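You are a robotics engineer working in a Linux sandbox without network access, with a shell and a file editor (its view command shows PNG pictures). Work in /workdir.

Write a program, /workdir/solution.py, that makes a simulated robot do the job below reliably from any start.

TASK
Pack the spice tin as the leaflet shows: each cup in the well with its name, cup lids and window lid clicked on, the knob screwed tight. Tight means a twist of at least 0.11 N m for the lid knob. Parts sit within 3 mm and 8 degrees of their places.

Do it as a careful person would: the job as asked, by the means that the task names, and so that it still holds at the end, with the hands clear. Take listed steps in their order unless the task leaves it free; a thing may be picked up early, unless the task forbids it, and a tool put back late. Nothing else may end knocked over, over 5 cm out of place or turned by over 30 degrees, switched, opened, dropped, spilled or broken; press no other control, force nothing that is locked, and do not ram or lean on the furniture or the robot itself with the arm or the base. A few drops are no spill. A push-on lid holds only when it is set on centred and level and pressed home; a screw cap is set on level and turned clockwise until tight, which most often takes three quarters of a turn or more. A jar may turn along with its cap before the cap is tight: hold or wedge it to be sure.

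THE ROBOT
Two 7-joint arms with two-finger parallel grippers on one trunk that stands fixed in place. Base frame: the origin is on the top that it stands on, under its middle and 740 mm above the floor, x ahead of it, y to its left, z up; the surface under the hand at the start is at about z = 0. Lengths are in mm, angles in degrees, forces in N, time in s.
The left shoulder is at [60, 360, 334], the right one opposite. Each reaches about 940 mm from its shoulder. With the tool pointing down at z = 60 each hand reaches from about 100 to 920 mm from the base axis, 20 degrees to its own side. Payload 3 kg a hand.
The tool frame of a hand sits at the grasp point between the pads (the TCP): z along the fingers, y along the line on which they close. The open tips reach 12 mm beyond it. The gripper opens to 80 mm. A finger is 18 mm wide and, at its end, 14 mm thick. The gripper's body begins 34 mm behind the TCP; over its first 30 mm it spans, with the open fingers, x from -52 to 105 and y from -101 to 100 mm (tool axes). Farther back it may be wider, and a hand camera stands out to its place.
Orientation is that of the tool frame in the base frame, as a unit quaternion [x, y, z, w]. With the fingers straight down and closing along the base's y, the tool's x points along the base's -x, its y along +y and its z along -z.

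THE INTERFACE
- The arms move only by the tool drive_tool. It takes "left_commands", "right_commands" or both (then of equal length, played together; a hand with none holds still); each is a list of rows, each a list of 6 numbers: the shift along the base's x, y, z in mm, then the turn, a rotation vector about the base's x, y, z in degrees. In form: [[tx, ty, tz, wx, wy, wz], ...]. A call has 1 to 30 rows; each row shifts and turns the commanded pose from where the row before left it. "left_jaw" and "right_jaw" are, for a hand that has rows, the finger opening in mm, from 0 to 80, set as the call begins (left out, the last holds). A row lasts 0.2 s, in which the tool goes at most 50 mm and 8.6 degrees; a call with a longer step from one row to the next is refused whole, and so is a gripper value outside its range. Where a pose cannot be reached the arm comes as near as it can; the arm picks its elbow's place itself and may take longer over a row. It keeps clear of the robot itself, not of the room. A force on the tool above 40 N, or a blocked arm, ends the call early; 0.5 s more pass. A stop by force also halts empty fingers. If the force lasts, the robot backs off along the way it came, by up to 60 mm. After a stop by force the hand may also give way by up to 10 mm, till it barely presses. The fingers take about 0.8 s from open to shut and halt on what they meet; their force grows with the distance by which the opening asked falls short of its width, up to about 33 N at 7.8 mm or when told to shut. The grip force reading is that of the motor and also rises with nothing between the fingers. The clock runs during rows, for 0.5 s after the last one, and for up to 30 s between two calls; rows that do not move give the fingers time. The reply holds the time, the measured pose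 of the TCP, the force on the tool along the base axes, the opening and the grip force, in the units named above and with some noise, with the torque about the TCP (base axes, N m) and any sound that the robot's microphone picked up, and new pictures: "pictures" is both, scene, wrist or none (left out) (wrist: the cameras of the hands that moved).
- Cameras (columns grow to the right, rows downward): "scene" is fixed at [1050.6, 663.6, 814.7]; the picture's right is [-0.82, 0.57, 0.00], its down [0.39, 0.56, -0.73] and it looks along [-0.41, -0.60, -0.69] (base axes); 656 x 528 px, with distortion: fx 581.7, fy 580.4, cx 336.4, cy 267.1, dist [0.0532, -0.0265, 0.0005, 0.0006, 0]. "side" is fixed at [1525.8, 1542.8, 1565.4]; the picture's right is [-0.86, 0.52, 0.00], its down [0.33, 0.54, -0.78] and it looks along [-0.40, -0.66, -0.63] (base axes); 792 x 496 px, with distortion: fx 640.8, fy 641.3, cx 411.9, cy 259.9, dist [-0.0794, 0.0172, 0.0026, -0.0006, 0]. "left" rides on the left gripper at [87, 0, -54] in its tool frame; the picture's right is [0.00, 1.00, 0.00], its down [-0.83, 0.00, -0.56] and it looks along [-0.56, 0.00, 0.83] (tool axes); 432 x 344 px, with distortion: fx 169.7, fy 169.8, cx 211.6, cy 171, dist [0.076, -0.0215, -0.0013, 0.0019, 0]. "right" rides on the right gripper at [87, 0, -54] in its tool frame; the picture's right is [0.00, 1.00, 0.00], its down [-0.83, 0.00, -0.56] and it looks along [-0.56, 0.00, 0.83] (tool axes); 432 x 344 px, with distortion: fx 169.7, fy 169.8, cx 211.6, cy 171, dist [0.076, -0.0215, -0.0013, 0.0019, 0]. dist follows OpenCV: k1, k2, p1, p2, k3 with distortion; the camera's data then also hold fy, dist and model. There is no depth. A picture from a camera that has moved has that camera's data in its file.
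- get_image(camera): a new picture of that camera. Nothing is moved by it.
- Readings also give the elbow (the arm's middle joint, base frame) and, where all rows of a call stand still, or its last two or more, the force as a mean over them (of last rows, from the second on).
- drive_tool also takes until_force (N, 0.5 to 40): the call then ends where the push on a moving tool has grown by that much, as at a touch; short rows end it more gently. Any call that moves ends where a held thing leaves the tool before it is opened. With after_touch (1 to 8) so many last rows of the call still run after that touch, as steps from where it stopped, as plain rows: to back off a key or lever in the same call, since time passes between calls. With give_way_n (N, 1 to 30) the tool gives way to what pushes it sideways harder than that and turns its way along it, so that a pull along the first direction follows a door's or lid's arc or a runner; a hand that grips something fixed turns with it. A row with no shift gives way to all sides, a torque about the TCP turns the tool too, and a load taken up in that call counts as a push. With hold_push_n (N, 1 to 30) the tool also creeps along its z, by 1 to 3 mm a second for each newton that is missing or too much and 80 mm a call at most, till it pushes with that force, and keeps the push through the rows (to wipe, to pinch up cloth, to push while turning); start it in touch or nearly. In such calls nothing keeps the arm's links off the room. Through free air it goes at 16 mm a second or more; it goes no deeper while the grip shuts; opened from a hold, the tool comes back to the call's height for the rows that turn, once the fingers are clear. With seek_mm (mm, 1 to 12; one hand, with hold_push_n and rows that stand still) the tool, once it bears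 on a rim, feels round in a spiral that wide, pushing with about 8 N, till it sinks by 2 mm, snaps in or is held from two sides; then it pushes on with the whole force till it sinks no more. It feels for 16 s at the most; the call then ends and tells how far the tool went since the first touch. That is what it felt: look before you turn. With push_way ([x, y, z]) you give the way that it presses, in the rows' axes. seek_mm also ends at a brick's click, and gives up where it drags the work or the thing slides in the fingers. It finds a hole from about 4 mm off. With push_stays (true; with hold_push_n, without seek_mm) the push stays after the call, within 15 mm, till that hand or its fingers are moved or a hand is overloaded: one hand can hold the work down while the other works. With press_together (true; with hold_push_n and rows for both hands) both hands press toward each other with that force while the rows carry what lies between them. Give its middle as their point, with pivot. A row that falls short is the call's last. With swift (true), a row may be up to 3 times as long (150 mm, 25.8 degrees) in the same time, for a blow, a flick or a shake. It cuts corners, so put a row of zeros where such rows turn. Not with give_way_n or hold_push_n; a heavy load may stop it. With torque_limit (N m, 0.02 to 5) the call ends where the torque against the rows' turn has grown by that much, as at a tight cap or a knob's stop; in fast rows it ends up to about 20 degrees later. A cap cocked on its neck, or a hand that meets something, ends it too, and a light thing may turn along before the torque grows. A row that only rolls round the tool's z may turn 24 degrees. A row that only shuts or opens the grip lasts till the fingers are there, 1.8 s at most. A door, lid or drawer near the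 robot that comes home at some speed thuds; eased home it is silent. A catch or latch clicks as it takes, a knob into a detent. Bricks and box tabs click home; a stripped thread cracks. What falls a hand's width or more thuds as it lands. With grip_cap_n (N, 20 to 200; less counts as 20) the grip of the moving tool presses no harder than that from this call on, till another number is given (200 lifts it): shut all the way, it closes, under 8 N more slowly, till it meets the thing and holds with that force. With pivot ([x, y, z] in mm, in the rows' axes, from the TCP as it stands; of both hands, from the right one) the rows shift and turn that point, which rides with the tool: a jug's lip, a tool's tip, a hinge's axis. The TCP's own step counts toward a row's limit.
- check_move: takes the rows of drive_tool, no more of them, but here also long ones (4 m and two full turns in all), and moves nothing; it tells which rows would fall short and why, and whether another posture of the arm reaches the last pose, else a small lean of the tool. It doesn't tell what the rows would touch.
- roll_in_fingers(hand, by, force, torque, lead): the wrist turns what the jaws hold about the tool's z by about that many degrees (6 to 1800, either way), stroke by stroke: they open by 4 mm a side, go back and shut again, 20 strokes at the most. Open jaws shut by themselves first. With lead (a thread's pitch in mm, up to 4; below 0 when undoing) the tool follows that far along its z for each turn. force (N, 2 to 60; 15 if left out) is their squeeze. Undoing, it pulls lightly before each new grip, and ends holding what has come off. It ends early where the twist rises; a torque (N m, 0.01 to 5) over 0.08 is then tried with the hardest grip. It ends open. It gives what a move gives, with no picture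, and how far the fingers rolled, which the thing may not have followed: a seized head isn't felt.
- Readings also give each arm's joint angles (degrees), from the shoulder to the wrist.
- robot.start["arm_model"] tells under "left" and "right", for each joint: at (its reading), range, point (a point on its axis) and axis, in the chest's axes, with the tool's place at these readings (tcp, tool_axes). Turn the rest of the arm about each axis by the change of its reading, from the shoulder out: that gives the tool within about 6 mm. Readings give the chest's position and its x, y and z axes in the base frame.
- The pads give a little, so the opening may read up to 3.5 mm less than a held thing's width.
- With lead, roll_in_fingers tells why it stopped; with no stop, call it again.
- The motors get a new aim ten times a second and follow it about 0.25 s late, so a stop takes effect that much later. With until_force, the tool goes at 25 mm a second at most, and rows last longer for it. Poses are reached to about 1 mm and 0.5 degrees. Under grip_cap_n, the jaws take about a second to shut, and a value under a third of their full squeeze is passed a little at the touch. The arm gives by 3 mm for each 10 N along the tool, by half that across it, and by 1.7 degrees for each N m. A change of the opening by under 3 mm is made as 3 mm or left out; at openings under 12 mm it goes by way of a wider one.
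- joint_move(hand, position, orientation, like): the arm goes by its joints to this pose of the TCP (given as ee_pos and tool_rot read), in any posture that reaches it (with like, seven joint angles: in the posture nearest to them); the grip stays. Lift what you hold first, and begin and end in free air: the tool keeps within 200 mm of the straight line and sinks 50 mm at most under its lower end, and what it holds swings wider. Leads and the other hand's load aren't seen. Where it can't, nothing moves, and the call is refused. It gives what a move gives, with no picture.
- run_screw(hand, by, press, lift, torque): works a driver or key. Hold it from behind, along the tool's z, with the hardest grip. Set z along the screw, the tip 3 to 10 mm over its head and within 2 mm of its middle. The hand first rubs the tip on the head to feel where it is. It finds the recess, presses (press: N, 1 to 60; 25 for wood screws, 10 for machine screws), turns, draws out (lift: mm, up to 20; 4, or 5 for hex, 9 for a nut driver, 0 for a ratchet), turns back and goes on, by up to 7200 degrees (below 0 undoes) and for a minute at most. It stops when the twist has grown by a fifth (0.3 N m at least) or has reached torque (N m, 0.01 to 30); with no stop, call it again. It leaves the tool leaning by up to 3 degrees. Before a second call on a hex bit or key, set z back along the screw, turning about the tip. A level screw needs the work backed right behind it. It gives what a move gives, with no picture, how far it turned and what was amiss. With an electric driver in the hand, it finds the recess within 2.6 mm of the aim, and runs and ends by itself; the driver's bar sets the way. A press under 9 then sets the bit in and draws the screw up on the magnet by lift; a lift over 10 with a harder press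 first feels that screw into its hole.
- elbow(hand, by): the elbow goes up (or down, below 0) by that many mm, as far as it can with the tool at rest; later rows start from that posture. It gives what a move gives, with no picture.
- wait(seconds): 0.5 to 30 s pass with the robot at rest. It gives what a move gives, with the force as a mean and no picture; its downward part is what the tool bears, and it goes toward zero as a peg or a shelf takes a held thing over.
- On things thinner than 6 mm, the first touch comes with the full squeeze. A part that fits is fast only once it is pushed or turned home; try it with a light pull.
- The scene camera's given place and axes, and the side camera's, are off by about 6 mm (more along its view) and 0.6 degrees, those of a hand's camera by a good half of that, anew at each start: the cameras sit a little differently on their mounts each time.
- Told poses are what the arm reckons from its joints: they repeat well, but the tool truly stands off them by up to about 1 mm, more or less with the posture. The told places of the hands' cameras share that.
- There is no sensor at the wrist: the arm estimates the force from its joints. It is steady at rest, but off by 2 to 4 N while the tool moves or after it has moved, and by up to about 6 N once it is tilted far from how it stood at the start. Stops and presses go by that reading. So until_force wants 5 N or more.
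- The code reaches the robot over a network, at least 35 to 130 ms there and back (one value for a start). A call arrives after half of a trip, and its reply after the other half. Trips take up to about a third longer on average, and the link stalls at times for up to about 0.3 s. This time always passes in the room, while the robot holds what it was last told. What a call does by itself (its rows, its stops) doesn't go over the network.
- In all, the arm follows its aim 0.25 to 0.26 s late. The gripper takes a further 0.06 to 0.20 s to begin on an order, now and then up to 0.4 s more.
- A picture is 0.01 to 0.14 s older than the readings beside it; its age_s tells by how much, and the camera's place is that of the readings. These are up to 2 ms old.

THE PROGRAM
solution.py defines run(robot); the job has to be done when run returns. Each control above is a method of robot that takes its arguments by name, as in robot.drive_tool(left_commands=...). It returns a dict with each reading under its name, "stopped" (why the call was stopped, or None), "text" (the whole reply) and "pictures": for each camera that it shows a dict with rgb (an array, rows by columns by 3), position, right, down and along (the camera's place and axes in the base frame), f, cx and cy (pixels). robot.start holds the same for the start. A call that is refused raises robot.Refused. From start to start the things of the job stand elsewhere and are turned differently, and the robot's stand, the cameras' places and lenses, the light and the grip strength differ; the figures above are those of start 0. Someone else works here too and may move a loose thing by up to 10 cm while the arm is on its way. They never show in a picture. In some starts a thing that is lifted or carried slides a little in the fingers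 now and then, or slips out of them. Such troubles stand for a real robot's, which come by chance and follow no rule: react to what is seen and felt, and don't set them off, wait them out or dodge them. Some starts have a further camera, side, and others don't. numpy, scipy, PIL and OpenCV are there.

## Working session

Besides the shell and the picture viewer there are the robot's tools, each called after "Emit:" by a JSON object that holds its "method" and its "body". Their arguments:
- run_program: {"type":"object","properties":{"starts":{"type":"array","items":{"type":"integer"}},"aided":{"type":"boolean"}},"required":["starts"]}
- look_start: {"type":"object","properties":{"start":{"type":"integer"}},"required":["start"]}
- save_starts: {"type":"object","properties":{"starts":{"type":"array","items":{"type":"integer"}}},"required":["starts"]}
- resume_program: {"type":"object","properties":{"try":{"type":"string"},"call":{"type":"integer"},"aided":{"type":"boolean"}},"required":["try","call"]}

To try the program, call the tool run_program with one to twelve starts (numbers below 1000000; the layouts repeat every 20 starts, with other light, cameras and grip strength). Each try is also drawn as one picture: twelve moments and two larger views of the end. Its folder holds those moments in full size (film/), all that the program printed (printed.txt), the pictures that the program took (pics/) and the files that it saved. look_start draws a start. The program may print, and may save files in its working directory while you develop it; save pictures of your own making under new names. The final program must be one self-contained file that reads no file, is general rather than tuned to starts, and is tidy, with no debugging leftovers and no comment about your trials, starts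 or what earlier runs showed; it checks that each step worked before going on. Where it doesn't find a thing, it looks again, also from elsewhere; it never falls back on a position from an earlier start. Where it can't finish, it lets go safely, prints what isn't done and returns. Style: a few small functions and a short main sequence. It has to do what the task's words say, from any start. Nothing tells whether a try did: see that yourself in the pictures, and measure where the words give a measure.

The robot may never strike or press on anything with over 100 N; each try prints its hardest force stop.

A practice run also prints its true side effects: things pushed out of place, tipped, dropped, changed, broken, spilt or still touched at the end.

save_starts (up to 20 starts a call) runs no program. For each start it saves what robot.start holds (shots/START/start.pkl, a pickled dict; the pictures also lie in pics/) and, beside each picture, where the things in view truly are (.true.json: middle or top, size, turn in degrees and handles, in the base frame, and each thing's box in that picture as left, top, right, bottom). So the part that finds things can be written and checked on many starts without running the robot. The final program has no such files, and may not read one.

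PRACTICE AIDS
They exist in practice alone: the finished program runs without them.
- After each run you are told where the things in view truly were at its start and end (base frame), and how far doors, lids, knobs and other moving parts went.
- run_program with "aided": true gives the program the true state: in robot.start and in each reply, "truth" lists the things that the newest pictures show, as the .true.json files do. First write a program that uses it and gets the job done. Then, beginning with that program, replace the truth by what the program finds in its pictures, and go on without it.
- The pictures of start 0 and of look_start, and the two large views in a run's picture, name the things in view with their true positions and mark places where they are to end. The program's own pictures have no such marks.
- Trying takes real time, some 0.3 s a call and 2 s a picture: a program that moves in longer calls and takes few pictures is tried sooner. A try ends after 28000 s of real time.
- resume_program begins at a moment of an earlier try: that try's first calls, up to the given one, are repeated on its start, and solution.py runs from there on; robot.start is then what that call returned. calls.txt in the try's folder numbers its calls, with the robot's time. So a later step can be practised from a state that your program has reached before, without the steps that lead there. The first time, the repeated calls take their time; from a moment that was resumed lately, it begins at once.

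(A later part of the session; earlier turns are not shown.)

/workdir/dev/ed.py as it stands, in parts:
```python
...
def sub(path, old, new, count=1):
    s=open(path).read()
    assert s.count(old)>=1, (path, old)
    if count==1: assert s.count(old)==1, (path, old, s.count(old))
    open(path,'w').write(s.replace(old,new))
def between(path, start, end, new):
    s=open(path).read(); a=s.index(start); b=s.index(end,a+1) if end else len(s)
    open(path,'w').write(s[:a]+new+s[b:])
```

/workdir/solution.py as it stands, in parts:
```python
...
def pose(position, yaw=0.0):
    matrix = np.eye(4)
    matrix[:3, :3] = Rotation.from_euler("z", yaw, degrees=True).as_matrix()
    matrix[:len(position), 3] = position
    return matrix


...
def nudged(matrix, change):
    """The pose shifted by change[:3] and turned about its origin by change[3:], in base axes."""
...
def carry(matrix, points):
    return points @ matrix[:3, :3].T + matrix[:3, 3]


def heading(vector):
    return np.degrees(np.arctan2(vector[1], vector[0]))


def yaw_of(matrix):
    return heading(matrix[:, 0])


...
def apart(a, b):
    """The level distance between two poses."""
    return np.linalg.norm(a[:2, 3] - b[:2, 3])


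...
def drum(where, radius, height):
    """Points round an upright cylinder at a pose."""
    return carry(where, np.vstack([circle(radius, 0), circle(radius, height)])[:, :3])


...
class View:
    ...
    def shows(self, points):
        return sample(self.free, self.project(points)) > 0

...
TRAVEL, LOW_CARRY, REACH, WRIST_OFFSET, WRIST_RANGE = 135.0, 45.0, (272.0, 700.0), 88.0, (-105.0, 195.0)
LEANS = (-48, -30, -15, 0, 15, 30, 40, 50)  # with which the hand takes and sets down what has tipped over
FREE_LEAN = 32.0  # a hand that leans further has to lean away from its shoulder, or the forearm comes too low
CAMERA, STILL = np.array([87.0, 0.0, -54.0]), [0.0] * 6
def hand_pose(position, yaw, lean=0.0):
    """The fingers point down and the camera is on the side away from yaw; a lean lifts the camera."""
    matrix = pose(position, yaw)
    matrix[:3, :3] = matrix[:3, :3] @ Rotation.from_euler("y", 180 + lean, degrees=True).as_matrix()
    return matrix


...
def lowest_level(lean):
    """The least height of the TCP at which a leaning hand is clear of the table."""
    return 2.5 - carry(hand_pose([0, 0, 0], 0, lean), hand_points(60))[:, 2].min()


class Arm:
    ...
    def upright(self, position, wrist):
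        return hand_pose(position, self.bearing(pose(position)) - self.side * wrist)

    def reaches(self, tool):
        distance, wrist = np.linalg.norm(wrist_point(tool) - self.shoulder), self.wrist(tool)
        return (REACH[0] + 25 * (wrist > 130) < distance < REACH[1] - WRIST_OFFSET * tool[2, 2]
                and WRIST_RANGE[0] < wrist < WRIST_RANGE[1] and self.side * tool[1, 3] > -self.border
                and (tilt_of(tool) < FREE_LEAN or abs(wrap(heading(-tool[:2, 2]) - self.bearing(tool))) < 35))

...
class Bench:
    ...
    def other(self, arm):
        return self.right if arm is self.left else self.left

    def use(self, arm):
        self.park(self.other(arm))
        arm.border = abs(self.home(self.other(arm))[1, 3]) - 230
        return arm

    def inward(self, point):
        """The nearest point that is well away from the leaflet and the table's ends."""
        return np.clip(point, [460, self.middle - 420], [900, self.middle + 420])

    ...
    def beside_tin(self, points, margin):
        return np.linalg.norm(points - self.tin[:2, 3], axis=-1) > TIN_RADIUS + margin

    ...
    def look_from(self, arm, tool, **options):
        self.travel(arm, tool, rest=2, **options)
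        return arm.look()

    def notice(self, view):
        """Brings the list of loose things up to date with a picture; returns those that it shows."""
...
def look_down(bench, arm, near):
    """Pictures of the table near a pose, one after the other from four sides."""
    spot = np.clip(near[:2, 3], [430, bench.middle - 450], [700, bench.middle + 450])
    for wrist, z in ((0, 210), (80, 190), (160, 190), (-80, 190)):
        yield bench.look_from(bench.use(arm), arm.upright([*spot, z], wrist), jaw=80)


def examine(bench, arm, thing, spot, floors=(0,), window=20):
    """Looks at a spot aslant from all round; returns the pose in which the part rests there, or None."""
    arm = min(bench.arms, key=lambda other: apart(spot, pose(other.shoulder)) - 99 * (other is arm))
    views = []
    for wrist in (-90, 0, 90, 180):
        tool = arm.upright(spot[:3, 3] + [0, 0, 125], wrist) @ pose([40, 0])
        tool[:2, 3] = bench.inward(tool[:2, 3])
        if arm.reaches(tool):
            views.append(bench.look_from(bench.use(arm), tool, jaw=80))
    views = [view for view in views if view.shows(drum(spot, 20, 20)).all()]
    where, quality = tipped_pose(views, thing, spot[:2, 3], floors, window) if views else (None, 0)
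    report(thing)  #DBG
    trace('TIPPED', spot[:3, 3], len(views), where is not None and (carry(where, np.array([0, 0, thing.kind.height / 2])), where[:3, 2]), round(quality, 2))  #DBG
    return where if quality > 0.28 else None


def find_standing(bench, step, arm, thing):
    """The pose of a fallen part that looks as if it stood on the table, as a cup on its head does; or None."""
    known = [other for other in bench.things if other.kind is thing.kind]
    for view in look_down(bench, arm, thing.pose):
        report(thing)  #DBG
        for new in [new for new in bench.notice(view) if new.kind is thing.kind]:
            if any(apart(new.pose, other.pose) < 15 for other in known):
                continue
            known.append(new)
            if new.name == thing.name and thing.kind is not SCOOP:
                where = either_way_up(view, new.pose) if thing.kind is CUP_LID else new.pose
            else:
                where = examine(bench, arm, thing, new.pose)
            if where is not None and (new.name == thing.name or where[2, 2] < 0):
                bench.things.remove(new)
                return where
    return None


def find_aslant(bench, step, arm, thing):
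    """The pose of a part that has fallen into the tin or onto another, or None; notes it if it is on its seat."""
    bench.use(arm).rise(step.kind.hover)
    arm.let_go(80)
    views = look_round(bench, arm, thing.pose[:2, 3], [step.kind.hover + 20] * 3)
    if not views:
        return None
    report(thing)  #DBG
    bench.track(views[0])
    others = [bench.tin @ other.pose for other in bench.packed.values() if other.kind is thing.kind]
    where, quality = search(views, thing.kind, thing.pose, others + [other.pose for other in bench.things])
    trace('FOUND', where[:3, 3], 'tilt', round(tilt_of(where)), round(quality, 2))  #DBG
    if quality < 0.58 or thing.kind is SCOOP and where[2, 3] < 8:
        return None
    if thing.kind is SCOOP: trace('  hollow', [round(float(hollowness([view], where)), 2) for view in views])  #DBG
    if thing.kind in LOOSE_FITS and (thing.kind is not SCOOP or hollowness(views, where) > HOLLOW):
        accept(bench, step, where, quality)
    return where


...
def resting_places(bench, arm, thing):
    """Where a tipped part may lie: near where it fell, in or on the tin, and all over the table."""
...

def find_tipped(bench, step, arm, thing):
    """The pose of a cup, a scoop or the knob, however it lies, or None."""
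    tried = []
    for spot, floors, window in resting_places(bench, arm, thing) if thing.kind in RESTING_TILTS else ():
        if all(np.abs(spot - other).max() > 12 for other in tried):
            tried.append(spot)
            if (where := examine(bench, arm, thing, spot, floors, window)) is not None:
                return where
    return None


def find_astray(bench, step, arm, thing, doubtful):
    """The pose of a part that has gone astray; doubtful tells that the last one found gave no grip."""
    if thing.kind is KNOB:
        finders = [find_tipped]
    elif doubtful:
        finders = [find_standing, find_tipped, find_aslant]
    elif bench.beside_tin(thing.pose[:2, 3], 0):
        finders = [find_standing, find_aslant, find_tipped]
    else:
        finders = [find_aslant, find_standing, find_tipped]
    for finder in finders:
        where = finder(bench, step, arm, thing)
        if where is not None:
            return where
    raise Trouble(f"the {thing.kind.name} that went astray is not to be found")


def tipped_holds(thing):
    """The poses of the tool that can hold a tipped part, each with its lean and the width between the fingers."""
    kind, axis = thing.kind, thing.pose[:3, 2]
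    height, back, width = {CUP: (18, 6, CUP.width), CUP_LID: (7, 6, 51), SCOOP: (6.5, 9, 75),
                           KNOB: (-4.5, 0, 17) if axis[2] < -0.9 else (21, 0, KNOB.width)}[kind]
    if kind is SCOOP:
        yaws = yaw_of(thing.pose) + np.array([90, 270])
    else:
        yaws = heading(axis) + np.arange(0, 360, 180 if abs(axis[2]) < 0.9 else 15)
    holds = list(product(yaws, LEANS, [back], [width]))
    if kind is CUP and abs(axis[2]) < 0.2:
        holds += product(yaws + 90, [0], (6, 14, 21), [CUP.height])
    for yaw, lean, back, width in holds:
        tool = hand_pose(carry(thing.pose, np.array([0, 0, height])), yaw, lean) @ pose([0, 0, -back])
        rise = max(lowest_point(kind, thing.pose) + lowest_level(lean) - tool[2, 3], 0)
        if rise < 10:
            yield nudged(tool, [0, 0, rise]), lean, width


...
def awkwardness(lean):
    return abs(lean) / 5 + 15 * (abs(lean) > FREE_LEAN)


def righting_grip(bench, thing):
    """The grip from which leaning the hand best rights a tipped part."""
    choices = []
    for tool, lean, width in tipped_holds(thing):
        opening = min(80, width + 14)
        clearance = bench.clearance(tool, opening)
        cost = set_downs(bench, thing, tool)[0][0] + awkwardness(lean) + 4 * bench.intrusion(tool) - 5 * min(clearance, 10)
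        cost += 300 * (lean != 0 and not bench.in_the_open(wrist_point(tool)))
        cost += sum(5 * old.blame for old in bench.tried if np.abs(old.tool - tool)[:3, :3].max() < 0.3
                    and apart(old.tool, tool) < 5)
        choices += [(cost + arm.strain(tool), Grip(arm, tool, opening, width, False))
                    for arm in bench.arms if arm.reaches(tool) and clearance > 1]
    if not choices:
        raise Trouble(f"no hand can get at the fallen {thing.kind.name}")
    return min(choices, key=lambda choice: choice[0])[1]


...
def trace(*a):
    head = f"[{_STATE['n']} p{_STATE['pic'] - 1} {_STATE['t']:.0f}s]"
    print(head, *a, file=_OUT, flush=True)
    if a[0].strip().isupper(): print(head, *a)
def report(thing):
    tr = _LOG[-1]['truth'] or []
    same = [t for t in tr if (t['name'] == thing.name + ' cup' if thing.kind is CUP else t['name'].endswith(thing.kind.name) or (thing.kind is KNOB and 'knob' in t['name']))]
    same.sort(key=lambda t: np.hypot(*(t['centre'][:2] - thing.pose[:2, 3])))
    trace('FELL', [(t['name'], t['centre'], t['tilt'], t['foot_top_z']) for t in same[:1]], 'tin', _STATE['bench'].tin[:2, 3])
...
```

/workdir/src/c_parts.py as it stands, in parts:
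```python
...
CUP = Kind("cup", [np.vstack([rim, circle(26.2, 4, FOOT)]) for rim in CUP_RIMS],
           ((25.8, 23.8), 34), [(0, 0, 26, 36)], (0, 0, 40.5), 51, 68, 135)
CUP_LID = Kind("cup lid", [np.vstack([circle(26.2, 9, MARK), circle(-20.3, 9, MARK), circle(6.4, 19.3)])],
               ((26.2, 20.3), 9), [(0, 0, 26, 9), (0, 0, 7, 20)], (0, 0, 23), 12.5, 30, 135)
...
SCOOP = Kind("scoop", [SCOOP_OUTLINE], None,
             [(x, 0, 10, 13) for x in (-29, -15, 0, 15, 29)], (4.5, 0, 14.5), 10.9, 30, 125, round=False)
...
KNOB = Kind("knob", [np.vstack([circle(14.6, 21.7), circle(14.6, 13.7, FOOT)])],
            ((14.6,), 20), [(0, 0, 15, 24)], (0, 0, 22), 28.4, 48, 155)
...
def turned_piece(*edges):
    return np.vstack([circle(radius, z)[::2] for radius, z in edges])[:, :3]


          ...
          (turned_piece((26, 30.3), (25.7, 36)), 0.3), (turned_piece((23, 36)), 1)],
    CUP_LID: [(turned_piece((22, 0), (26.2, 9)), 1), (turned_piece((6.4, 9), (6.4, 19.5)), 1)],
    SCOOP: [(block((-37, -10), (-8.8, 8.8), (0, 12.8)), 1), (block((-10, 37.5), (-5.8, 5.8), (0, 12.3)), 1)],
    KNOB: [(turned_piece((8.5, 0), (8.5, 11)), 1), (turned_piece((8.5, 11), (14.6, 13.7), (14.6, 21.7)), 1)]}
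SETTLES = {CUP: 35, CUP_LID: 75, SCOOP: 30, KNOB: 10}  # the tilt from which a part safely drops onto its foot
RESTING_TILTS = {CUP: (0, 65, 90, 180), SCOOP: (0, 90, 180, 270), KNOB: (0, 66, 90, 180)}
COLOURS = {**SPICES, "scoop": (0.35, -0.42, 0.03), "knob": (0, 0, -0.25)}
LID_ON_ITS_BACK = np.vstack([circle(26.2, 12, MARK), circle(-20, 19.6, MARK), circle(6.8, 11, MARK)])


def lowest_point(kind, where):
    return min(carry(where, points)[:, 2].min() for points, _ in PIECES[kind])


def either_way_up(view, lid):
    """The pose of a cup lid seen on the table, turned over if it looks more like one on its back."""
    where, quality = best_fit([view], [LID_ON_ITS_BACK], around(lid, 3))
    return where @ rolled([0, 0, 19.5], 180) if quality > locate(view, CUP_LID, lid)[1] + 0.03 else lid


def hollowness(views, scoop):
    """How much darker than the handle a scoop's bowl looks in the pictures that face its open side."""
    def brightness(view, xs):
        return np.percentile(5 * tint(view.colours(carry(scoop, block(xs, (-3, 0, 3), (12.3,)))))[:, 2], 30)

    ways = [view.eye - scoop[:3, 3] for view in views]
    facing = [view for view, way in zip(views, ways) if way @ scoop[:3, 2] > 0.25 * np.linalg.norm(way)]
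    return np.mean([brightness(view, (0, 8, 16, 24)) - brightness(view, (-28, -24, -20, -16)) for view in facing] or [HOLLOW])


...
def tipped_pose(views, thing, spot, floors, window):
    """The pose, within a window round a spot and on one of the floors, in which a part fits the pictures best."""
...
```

```bash
cd /workdir; grep "INJECT\|TIPPED\|right \(left\|right\)\|aside\|STOP\|SLIP\|elbow" runs/046_start54/trace.txt | cut -c1-170; echo; awk -F'[][ ]' '$2>=570' runs/046_start54/trace.txt | grep -v "elbow\|TIPPED\|aside" | cut -c1-170 | head -30
```

```text
[14 p5 25s]    elbow 0.34 0.17 [ 0.2 -0.1 -0.4] 
[35 p14 65s]    elbow 0.31 0.05 [0.1 0.2 0.2] 
[59 p21 115s] INJECT turmeric [ 677.9 -238.5   44.8] 45
[86 p33 185s] TIPPED [ 684.4 -225.2    0. ] 4 (array([ 674.4, -231.2,   26.2]), array([0.7, 0.7, 0. ])) 0.63
[86 p33 185s]   right right [ 676.7 -229.1   31.4] yaw 42 lean 30 51
[93 p33 202s]   aside [ 700.  -260.5   33.2] 30
[137 p41 271s]   aside [ 560.  -440.5   43.2] 25
[183 p47 348s] INJECT mint [ 707.3 -161.7   49.5] 45
[256 p59 468s] INJECT salt [699.  -79.8  70.1] 45
[264 p62 484s]    elbow 0.34 0.27 [ 0.   0.  -0.1] 
[284 p71 544s] TIPPED [709.7 -83.7   0. ] 4 (array([703.7, -84.7,  26.2]), array([ 0.7, -0.7,  0. ])) 0.44
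[284 p71 544s]   right right [706.  -86.7  31.4] yaw -222 lean 30 51
[285 p71 546s]    elbow 0.43 0.09 [-0.2  0.8  0.1] 
[291 p71 560s]   aside [ 720.  -200.5   32.7] 30
[300 p72 582s]    elbow -0.31 -0.22 [-0.1  0.  -0.1] 
[335 p78 639s]    elbow -0.34 -0.2 [ 0.5 -0.3  0.4] 
[337 p78 643s] INJECT mustard [ 710.5 -389.3   44.8] 45
[362 p89 711s] TIPPED [ 585.6 -580.8    0. ] 1 (array([ 585.6, -570.8,   30.3]), array([-0.1, -0.9,  0.4])) 0.23
[371 p93 732s] TIPPED [ 723.9 -382.4    0. ] 4 (array([ 712.9, -385.4,   26.2]), array([0.7, 0.7, 0. ])) 0.59
[371 p93 732s]   right right [ 714.9 -383.2   31.4] yaw 48 lean 30 51
[376 p93 747s]   aside [ 700.  -360.5   32.7] 30
[421 p101 818s]   aside [ 460.  -400.5   42.9] 25
[438 p103 846s]    elbow -0.32 -0.26 [ 0.1 -0.1 -0.3] 
[527 p114 978s]    elbow 0.31 0.21 [ 0.  -0.3  0.1] 
[585 p119 1073s] INJECT cup lid [479.7 459.7  69.2] 85
[588 p120 1079s]   right left [511.4 448.9  17.9] yaw -15 lean 40 51
[594 p120 1094s]   aside [480.  459.5  30.4] 30
[600 p120 1116s]    elbow -0.7 -0.25 [ 0.1  0.4 -0.4] 
[602 p121 1119s]   right left [484.9 489.4  17.8] yaw -45 lean 30 51
[610 p121 1136s]   aside [480.  459.5  28.8] 30
[617 p122 1150s]   aside [460.  439.5  28.8] 30
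[622 p122 1166s]    elbow -0.53 -0.28 [0.5 0.7 0. ] 
[637 p126 1188s]   aside [560.  439.6  25.6] 25
[639 p126 1191s]    elbow 0.43 0.28 [ 0.2 -0.2  0.2] 
[644 p126 1200s]    elbow 0.35 0.13 [0.7 0.8 0.5] 
[654 p128 1216s]    elbow 0.36 0.2 [ 0.5 -0.3  0.1] 
[658 p128 1223s]   aside [720.   79.4  23.6] 0
[659 p128 1225s]    elbow 0.99 0.99 [0.  0.1 0.1] 
[664 p128 1234s]    elbow 0.97 0.75 [0.5 0.1 0.1] 
[677 p130 1252s]    elbow 0.82 0.8 [ 0.1 -0.1 -0.1] 
[681 p130 1258s]   aside [720.1  79.3  23.7] 0
[682 p130 1259s]    elbow 0.99 0.99 [-0.2  0.1  0.6] 
[687 p130 1269s]    elbow 0.96 0.72 [-0.4  0.8 -0.4] 
[700 p132 1287s]    elbow 0.84 0.8 [ 0.1 -0.2  0. ] 
[704 p132 1292s]   aside [720.   79.6  23.1] 0
[705 p132 1293s]    elbow 0.99 0.99 [ 0.  -0.1  0.1] 
[711 p132 1304s]    elbow 0.97 0.72 [ 0.3 -0.6  0.1] 

[581 p119 1060s]   width 50.4
[585 p119 1073s] INJECT cup lid [479.7 459.7  69.2] 85
[588 p120 1079s] FELL [] tin [493.2   4.5]
[588 p120 1079s]   right left [511.4 448.9  17.9] yaw -15 lean 40 51
[593 p120 1092s]   width 50.8
[602 p121 1119s] FELL [] tin [493.2   4.5]
[602 p121 1119s]   right left [484.9 489.4  17.8] yaw -45 lean 30 51
[609 p121 1134s]   width 51.1
[617 p122 1150s] FELL [('cup lid', [574.0, 490.0, 10.0], 0, [0.0, 20.0])] tin [493.2   4.5]
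[624 p123 1170s]  fetch salt lid left yaw 11 plain True [460.  439.5] []
[628 p125 1177s]  fetch salt lid left yaw -80 plain False [575.  491.8] [(array([574.1, 491.2]), 0.92)]
[631 p126 1182s]   second [-0.1  0.1] 0.0 0.92
[636 p126 1187s]   take cup lid [574.  491.3  25.5] short 0.1 [573.  491.3  25.6]
[637 p126 1188s]   width 12.6
[646 p127 1205s]  fetch salt lid left yaw 40 plain True [560.  439.5] [(array([559.3, 439.8]), 0.94)]
[649 p128 1209s]   second [-0.  -0.5] 0.0 0.95
[651 p128 1212s]   take cup lid [559.3 439.3  23. ] short 0.6 [559.3 439.5  23.6]
[652 p128 1213s]   width 12.6
[666 p129 1239s]  fetch salt lid left yaw 37 plain True [720.   79.5] [(array([720.4,  78.4]), 0.94)]
[669 p130 1243s]   second [-0.5 -0.5] 0.0 0.99
[674 p130 1248s]   take cup lid [719.9  78.   23. ] short 0.7 [719.9  78.3  23.7]
[675 p130 1250s]   width 12.6
[689 p131 1274s]  fetch salt lid left yaw -151 plain True [720.   79.5] [(array([720. ,  79.7]), 0.73)]
[692 p132 1278s]   second [ 0.5 -0.1] 0.0 0.82
[697 p132 1283s]   take cup lid [720.6  79.7  23. ] short 0.1 [720.9  79.4  23.1]
[698 p132 1284s]   width 12.2
[712 p132 1307s] END 11 
```

```bash
cd /workdir && grep "INJECT\|TIPPED\|right \(left\|right\)\|aside\|STOP\|SLIP" runs/046_start55/trace.txt | cut -c1-170; echo; awk -F'[][ ]' '$2>=505 && $2<545' runs/046_start55/trace.txt | cut -c1-170 | head -30
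```

```text
[61 p21 115s] INJECT turmeric [ 699.7 -330.7   44.6] 45
[88 p33 183s] TIPPED [ 718.8 -314.3    0. ] 4 (array([ 708.8, -320.3,   26.2]), array([0.7, 0.7, 0. ])) 0.67
[88 p33 183s]   right right [ 710.8 -318.1   31.4] yaw 48 lean 30 51
[97 p33 201s]   aside [ 660.  -322.5   33.4] 30
[164 p45 314s] INJECT mint [ 708.8 -249.7   49.4] 45
[236 p57 425s] INJECT salt [ 706.8 -172.8   70.2] 45
[273 p64 484s] SLIP mustard [ 692.4 -417.2  135.3] thud
[402 p84 666s] SLIP cup lid [720.1 158.2  67.7] snap
[479 p92 795s] INJECT cup lid [560.3 337.8  69.5] 85
[482 p93 800s]   right left [595.2 327.2  17.4] yaw -15 lean 50 51
[488 p93 814s]   aside [600.  337.5  31.3] 30
[496 p94 833s]   right left [633.8 349.9  17.4] yaw -15 lean 50 51
[502 p94 848s]   aside [620.  317.5  31.3] 30
[513 p96 871s]   right left [664.7 311.1  17.4] yaw -30 lean 50 51
[518 p96 886s]   aside [660.  297.5  31.1] 30
[521 p96 896s] SLIP cup lid [659.7 297.   44. ] snap
[526 p98 904s]   right left [705.2 295.9  17.8] yaw 0 lean 30 51
[531 p98 919s]   aside [660.  277.5  29.2] 50
[546 p102 956s]   right left [631.5 291.3  17.4] yaw -15 lean 50 51
[561 p106 993s]   right left [629.3 303.5  17.4] yaw -15 lean 50 51
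[594 p115 1074s]   right left [632.4 319.3  17.4] yaw -15 lean 50 51
[600 p115 1088s]   aside [640.  297.5  31.5] 30
[608 p116 1106s]   right left [679.2 309.1  17.8] yaw 0 lean 30 51
[616 p116 1122s]   aside [660.  277.5  29.8] 50

[511 p95 867s] FELL [('cup lid', [661.0, 314.0, 10.0], 180, [0.0, 20.0])] tin [ 503.9 -101.1]
[513 p96 871s] FELL [('cup lid', [661.0, 314.0, 10.0], 180, [0.0, 20.0])] tin [ 503.9 -101.1]
[513 p96 871s]   right left [664.7 311.1  17.4] yaw -30 lean 50 51
[517 p96 884s]   width 51.2
[518 p96 886s]   aside [660.  297.5  31.1] 30
[521 p96 896s] SLIP cup lid [659.7 297.   44. ] snap
[524 p97 900s] FELL [('cup lid', [708.0, 297.0, 10.0], 180, [0.0, 20.0])] tin [ 503.9 -101.1]
[526 p98 904s] FELL [('cup lid', [708.0, 297.0, 10.0], 180, [0.0, 20.0])] tin [ 503.9 -101.1]
[526 p98 904s]   right left [705.2 295.9  17.8] yaw 0 lean 30 51
[530 p98 916s]   width 51.2
[531 p98 919s]   aside [660.  277.5  29.2] 50
[539 p99 939s] FELL [('cup lid', [626.0, 293.0, 11.0], 151, [-10.0, 33.0])] tin [ 503.9 -101.1]
[541 p100 944s] FELL [('cup lid', [626.0, 293.0, 11.0], 151, [-10.0, 33.0])] tin [ 503.9 -101.1]
[543 p101 948s] FELL [('cup lid', [626.0, 293.0, 11.0], 151, [-10.0, 33.0])] tin [ 503.9 -101.1]
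```

```bash
cd /workdir/dev && cat > e1.py <<'EOF'
from ed import *
between(C,'def either_way_up(','def hollowness(','')
between(C,'LID_ON_ITS_BACK =','\n\ndef lowest_point','')
between(C,'SETTLES =','RESTING_TILTS =','')
sub(C,"    CUP_LID: [(turned_piece((22, 0), (26.2, 9)), 1), (turned_piece((6.4, 9), (6.4, 19.5)), 1)],\n","")
sub(D,"LEANS = (-48, -30, -15, 0, 15, 30, 40, 50)  # with which the hand takes and sets down what has tipped over\n","")
between(F,'def examine(','def find_aslant(','''def examine(bench, arm, thing, spot, floors=(0,), window=20):
    """Looks at a spot aslant from all round; returns the pose in which the part may rest there, and how well it fits."""
    arm = min(bench.arms, key=lambda other: apart(spot, pose(other.shoulder)) - 99 * (other is arm))
    views = []
    for wrist in (-90, 0, 90, 180):
        tool = arm.upright(spot[:3, 3] + [0, 0, 125], wrist) @ pose([40, 0])
        tool[:2, 3] = bench.inward(tool[:2, 3])
        if arm.reaches(tool):
            views.append(bench.look_from(bench.use(arm), tool, jaw=80))
    views = [view for view in views if view.shows(drum(spot, 20, 20)).all()]
    where, quality = tipped_pose(views, thing, spot[:2, 3], floors, window) if views else (None, 0)
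    report(thing)  #DBG
    trace('TIPPED', spot[:3, 3], len(views), where is not None and (carry(where, np.array([0, 0, thing.kind.height / 2])), where[:3, 2]), round(quality, 2))  #DBG
    return where, quality


def find_standing(bench, step, arm, thing):
    """The pose of a fallen part that looks as if it stood on the table, as a cup on its head does; or None."""
    known = [other for other in bench.things if other.kind is thing.kind]
    for view in look_down(bench, arm, thing.pose):
        report(thing)  #DBG
        for new in bench.notice(view):
            if new.kind is thing.kind and all(apart(new.pose, other.pose) > 15 for other in known):
                known.append(new)
                plain = new.name == thing.name and thing.kind is not SCOOP
                where, quality = (new.pose, 1) if plain else examine(bench, arm, thing, new.pose)
                if quality > 0.4 and (new.name == thing.name or where[2, 2] < 0):
                    bench.things.remove(new)
                    return where
    return None


''')
between(F,'def find_tipped(','def find_astray(','''def find_tipped(bench, step, arm, thing):
    """The pose of a cup, a scoop or the knob, however it lies, or None."""
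    tried, best = [], (None, 0.28)
    for spot, floors, window in resting_places(bench, arm, thing) if thing.kind in RESTING_TILTS else ():
        if all(np.abs(spot - other).max() > 12 for other in tried):
            tried.append(spot)
            best = max(best, examine(bench, arm, thing, spot, floors, window), key=lambda result: result[1])
        if best[1] > 0.4:
            break
    return best[0]


''')
between(F,'def tipped_holds(','def righting_grip(','''def leans(kind):
    return (-30, -15, 0, 15, 30) + (40, 50) * (kind is KNOB)


def tipped_holds(thing):
    """The poses of the tool that can hold a tipped part, each with its lean and the width between the fingers."""
    kind, axis = thing.kind, thing.pose[:3, 2]
    height, back, width = {CUP: (18, 6, CUP.width), SCOOP: (6.5, 9, 75),
                           KNOB: (-4.5, 0, 17) if axis[2] < -0.9 else (21, 0, KNOB.width)}[kind]
    if kind is SCOOP:
        yaws = yaw_of(thing.pose) + np.array([90, 270])
    else:
        yaws = heading(axis) + np.arange(0, 360, 180 if abs(axis[2]) < 0.9 else 15)
    holds = list(product(yaws, leans(kind), [back], [width]))
    if kind is CUP and abs(axis[2]) < 0.2:
        holds += product(yaws + 90, [0], (6, 14, 21), [CUP.height])
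    for yaw, lean, back, width in holds:
        tool = hand_pose(carry(thing.pose, np.array([0, 0, height])), yaw, lean) @ pose([0, 0, -back])
        rise = max(lowest_point(kind, thing.pose) + lowest_level(lean) - tool[2, 3], 0)
        if rise < 10:
            yield nudged(tool, [0, 0, rise]), lean, width


def set_downs(bench, thing, tool):
    """The poses over a spot at which the tool sets down a tipped part held so, each with a cost, the best first.

    Which end of a cup is which does not show in the tin, so from there it is only laid on the table.
    """
    choices, wanted = [], 90 * (thing.kind is CUP and not bench.beside_tin(thing.pose[:2, 3], 0))
    for lean in leans(thing.kind):
        where = hand_pose([0, 0, 0], 0, lean) @ np.linalg.inv(tool) @ thing.pose
        tilt, height = np.degrees(np.arccos(np.clip(where[2, 2], -1, 1))), -lowest_point(thing.kind, where)
        drop = max(lowest_level(lean) - height, 0)
        cost = 2 * max(abs(tilt - wanted), 10) + 2 * drop + abs(lean) / 5
        choices.append((cost, hand_pose([0, 0, height + drop], 0, lean)))
    return sorted(choices, key=lambda choice: choice[0])


''')
sub(F,"+ awkwardness(lean) + 4","+ abs(lean) / 5 + 4")
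EOF
python3 e1.py; cd ..; sed -i "s/^_TIPS = .*/_TIPS = {'salt': (-30, 45, 70, True),/" dev/tiptest.py; tail -3 dev/tiptest.py; sed -n '/^def turned_piece/,/^def likeness/p' src/c_parts.py;  ./build.sh && cat dev/tiptest.py >> solution.py && python3 -m py_compile solution.py
```

```text
_TIPS = {'salt': (-30, 45, 70, True),
         'first scoop': (-15, 45, 30, True), 'second scoop': (-30, 70, 60, False), 'knob': (0, 50, 45, False)}
def turned_piece(*edges):
    return np.vstack([circle(radius, z)[::2] for radius, z in edges])[:, :3]


def block(*sides):
    return np.array(list(product(*sides)), float)


# The convex pieces of the small parts, each with how far it shows the part's own colour.
PIECES = {
    CUP: [(turned_piece((24, 0)), 0), (turned_piece((25, 0), (26.2, 4)), 0.3), (turned_piece((26.2, 4), (26.2, 30.3)), 1),
          (turned_piece((26, 30.3), (25.7, 36)), 0.3), (turned_piece((23, 36)), 1)],
    SCOOP: [(block((-37, -10), (-8.8, 8.8), (0, 12.8)), 1), (block((-10, 37.5), (-5.8, 5.8), (0, 12.3)), 1)],
    KNOB: [(turned_piece((8.5, 0), (8.5, 11)), 1), (turned_piece((8.5, 11), (14.6, 13.7), (14.6, 21.7)), 1)]}
RESTING_TILTS = {CUP: (0, 65, 90, 180), SCOOP: (0, 90, 180, 270), KNOB: (0, 66, 90, 180)}
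COLOURS = {**SPICES, "scoop": (0.35, -0.42, 0.03), "knob": (0, 0, -0.25)}


def lowest_point(kind, where):
    return min(carry(where, points)[:, 2].min() for points, _ in PIECES[kind])


def hollowness(views, scoop):
    """How much darker than the handle a scoop's bowl looks in the pictures that face its open side."""
    def brightness(view, xs):
        return np.percentile(5 * tint(view.colours(carry(scoop, block(xs, (-3, 0, 3), (12.3,)))))[:, 2], 30)

    ways = [view.eye - scoop[:3, 3] for view in views]
    facing = [view for view, way in zip(views, ways) if way @ scoop[:3, 2] > 0.25 * np.linalg.norm(way)]
    return np.mean([brightness(view, (0, 8, 16, 24)) - brightness(view, (-28, -24, -20, -16)) for view in facing] or [HOLLOW])


def likeness(colours, usual, thing):
1793 solution.py
```

Emit:
{"method": "run_program", "body": {"starts": [56,57], "aided": true}}

```text
start 56: the program ran to its end; ended at 1200 s after 693 calls; force stops 0; side effects: none; picture: runs/047_start56/film.png
truly, at the start (base frame, mm): spice tin middle [520.0, -90.0, 41.0], turned 90.0 degrees; turmeric cup middle [741.0, -335.0, 18.0], turned -51.0 degrees; chilli cup middle [596.0, -609.0, 18.0], turned -16.0 degrees; mint cup middle [705.0, -254.0, 18.0], turned 88.0 degrees; cumin cup middle [707.0, -87.0, 18.0], turned 45.0 degrees; salt cup middle [720.0, -179.0, 18.0], turned 105.0 degrees; mustard cup middle [681.0, -428.0, 18.0], turned -49.0 degrees; rock salt cup middle [558.0, -503.0, 18.0], turned 68.0 degrees; inner lid middle [520.0, -335.0, 10.0], turned 90.0 degrees; spice scoop middle [649.0, -250.0, 7.0], turned 93.0 degrees; spice scoop middle [733.0, 362.0, 7.0], turned 114.0 degrees; cup lid middle [702.0, 5.0, 10.0], turned 91.0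 degrees; cup lid middle [678.0, 79.0, 10.0], turned 17.0 degrees; cup lid middle [726.0, 154.0, 10.0], turned 89.0 degrees; cup lid middle [689.0, 242.0, 10.0], turned 147.0 degrees; cup lid middle [666.0, 363.0, 10.0], turned 90.0 degrees
truly, at the end (base frame, mm): spice tin middle [520.0, -91.0, 41.0], turned 90.0 degrees; turmeric cup middle [522.0, -90.0, 22.0], turned -70.0 degrees; chilli cup middle [520.0, -25.0, 22.0], turned 75.0 degrees; mint cup middle [462.0, -57.0, 22.0], turned -152.0 degrees; cumin cup middle [463.0, -125.0, 22.0], turned 106.0 degrees; salt cup middle [521.0, -158.0, 22.0], turned -172.0 degrees; mustard cup middle [578.0, -123.0, 22.0], turned -98.0 degrees; rock salt cup middle [579.0, -57.0, 22.0], turned 89.0 degrees; inner lid middle [521.0, -89.0, 68.0], turned 90.0 degrees; spice scoop middle [569.0, -88.0, 69.0], turned 91.0 degrees; spice scoop middle [473.0, -89.0, 69.0], turned 91.0 degrees; cup lid middle [522.0, -90.0, 44.0], turned -8.0 degrees; cup lid middle [520.0, -25.0, 44.0], turned -33.0 degrees; cup lid middle [521.0, -158.0, 44.0], turned 38.0 degrees; cup lid middle [462.0, -57.0, 44.0], turned -32.0 degrees; cup lid middle [579.0, -57.0, 44.0], turned 141.0 degrees
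[173 p41 279s] INJECT salt [ 718.5 -183.1   69.7] 45
[176 p42 284s] FELL [('salt cup', [708.0, -226.0, 18.0], 0, [0.0, 36.0])] tin [520.1 -89.7]
[521 p86 783s] INJECT scoop [ 650.6 -251.1   30.3] 45
[524 p87 787s] FELL [('spice scoop', [641.0, -254.0, 9.0], 90, [-3.0, 20.0])] tin [520.8 -90.3]
[526 p88 792s] FELL [('spice scoop', [641.0, -254.0, 9.0], 90, [-3.0, 20.0])] tin [520.8 -90.3]
[534 p92 809s] FELL [('spice scoop', [641.0, -254.0, 9.0], 90, [-3.0, 20.0])] tin [520.8 -90.3]
[534 p92 809s] TIPPED [ 641.9 -251.6    0. ] 4 (array([ 641.9, -254.6,    8.8]), array([ 1. ,  0.3, -0. ])) 0.77
[549 p93 846s] FELL [('spice scoop', [661.0, -287.0, 7.0], 0, [0.0, 13.0])] tin [520.8 -90.3]
[558 p97 863s] FELL [('spice scoop', [661.0, -287.0, 7.0], 0, [0.0, 13.0])] tin [520.8 -90.3]
[558 p97 863s] TIPPED [ 660.5 -286.7    0. ] 4 (array([ 660.5, -287.7,    6.5]), array([0., 0., 1.])) 0.78
[597 p103 937s] INJECT scoop [600.1 352.4  60.2] 70
[600 p104 942s] FELL [('spice scoop', [514.0, 432.0, 7.0], 0, [0.0, 13.0])] tin [520.6 -90.9]
[608 p108 958s] FELL [('spice scoop', [514.0, 432.0, 7.0], 0, [0.0, 13.0])] tin [520.6 -90.9]
[608 p108 958s] TIPPED [514.3 430.4   0. ] 3 (array([513.3, 431.4,   6.5]), array([0., 0., 1.])) 0.69
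[669 p117 1047s] STOP stopped in row 6 (right hand): the arm was blocked (forearm on something outside); the commanded pose is now the measured one 1
Trying another way, as the right arm was stopped on its way.
[693 p120 1200s] END 19 1

start 57: the program ran to its end; ended at 1436 s after 795 calls; force stops 0; side effects: none; picture: runs/047_start57/film.png
truly, at the start (base frame, mm): spice tin middle [505.0, -92.0, 41.0], turned 83.0 degrees; turmeric cup middle [692.0, -353.0, 18.0], turned 80.0 degrees; chilli cup middle [520.0, -553.0, 18.0], turned 138.0 degrees; mint cup middle [742.0, -249.0, 18.0], turned 90.0 degrees; cumin cup middle [711.0, -92.0, 18.0], turned -116.0 degrees; salt cup middle [732.0, -171.0, 18.0], turned 85.0 degrees; mustard cup middle [610.0, -588.0, 18.0], turned 38.0 degrees; rock salt cup middle [683.0, -465.0, 18.0], turned -129.0 degrees; inner lid middle [520.0, -335.0, 10.0], turned 90.0 degrees; spice scoop middle [656.0, -251.0, 7.0], turned 101.0 degrees; spice scoop middle [663.0, 31.0, 7.0], turned 82.0 degrees; cup lid middle [728.0, 9.0, 10.0], turned 85.0 degrees; cup lid middle [717.0, 118.0, 10.0], turned 92.0 degrees; cup lid middle [527.0, 369.0, 10.0], turned 80.0 degrees; cup lid middle [719.0, 190.0, 10.0], turned -82.0 degrees; cup lid middle [388.0, 412.0, 10.0], turned 36.0 degrees
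truly, at the end (base frame, mm): spice tin middle [505.0, -94.0, 41.0], turned 83.0 degrees; turmeric cup middle [505.0, -92.0, 22.0], turned 82.0 degrees; chilli cup middle [515.0, -28.0, 22.0], turned -119.0 degrees; mint cup middle [451.0, -54.0, 22.0], turned -178.0 degrees; cumin cup middle [444.0, -119.0, 22.0], turned -54.0 degrees; salt cup middle [497.0, -160.0, 22.0], turned -153.0 degrees; mustard cup middle [558.0, -135.0, 22.0], turned 0.0 degrees; rock salt cup middle [567.0, -68.0, 22.0], turned -116.0 degrees; inner lid middle [506.0, -94.0, 68.0], turned 82.0 degrees; spice scoop middle [553.0, -100.0, 69.0], turned 83.0 degrees; spice scoop middle [459.0, -88.0, 69.0], turned 81.0 degrees; cup lid middle [505.0, -92.0, 44.0], turned 158.0 degrees; cup lid middle [515.0, -28.0, 44.0], turned -170.0 degrees; cup lid middle [444.0, -119.0, 44.0], turned -28.0 degrees; cup lid middle [451.0, -54.0, 44.0], turned 90.0 degrees; cup lid middle [497.0, -160.0, 44.0], turned -42.0 degrees
[182 p43 297s] INJECT salt [ 728.7 -172.3   69.6] 45
[185 p44 303s] FELL [('salt cup', [731.0, -218.0, 18.0], 0, [0.0, 36.0])] tin [504.8 -92.6]
[555 p92 863s] INJECT scoop [663.3  30.3  29.1] 45
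[558 p93 870s] FELL [('spice scoop', [661.0, 28.0, 9.0], 90, [-3.0, 20.0])] tin [505.7 -93.8]
[567 p97 887s] FELL [('spice scoop', [661.0, 28.0, 9.0], 90, [-3.0, 20.0])] tin [505.7 -93.8]
[567 p97 887s] TIPPED [660.7  27.3   0. ] 4 (array([660.7,  28.3,   8.8]), array([ 0.7,  0.7, -0. ])) 0.66
[579 p98 920s] FELL [('spice scoop', [703.0, 46.0, 7.0], 0, [0.0, 13.0])] tin [505.7 -93.8]
[587 p102 936s] FELL [('spice scoop', [703.0, 46.0, 7.0], 0, [0.0, 13.0])] tin [505.7 -93.8]
[587 p102 936s] TIPPED [702.3  45.6   0. ] 4 (array([702.3,  46.6,   6.5]), array([0., 0., 1.])) 0.86
[625 p108 1004s] NOINJECT second scoop ValueError('min() iterable argument is empty')
[713 p120 1148s] INJECT knob [ 559.7 -336.    44.4] 50
[724 p125 1168s] FELL [] tin [505.9 -93.7]
[724 p125 1168s] TIPPED [ 584.8 -322.2    0. ] 4 (array([ 592.8, -320.2,    9.7]), array([ 0., -0., -1.])) 0.69
[745 p130 1220s] FELL [] tin [505.9 -93.7]
[745 p130 1220s] TIPPED [ 583.  -327.3    0. ] 4 (array([ 587. , -325.3,   14.6]), array([-0.9, -0.5,  0. ])) 0.73
[766 p135 1271s] FELL [] tin [505.9 -93.7]
[766 p135 1271s] TIPPED [ 583.1 -336.5    0. ] 4 (array([ 586.1, -334.5,   12. ]), array([0., 0., 1.])) 0.74
[795 p138 1436s] END 19
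```

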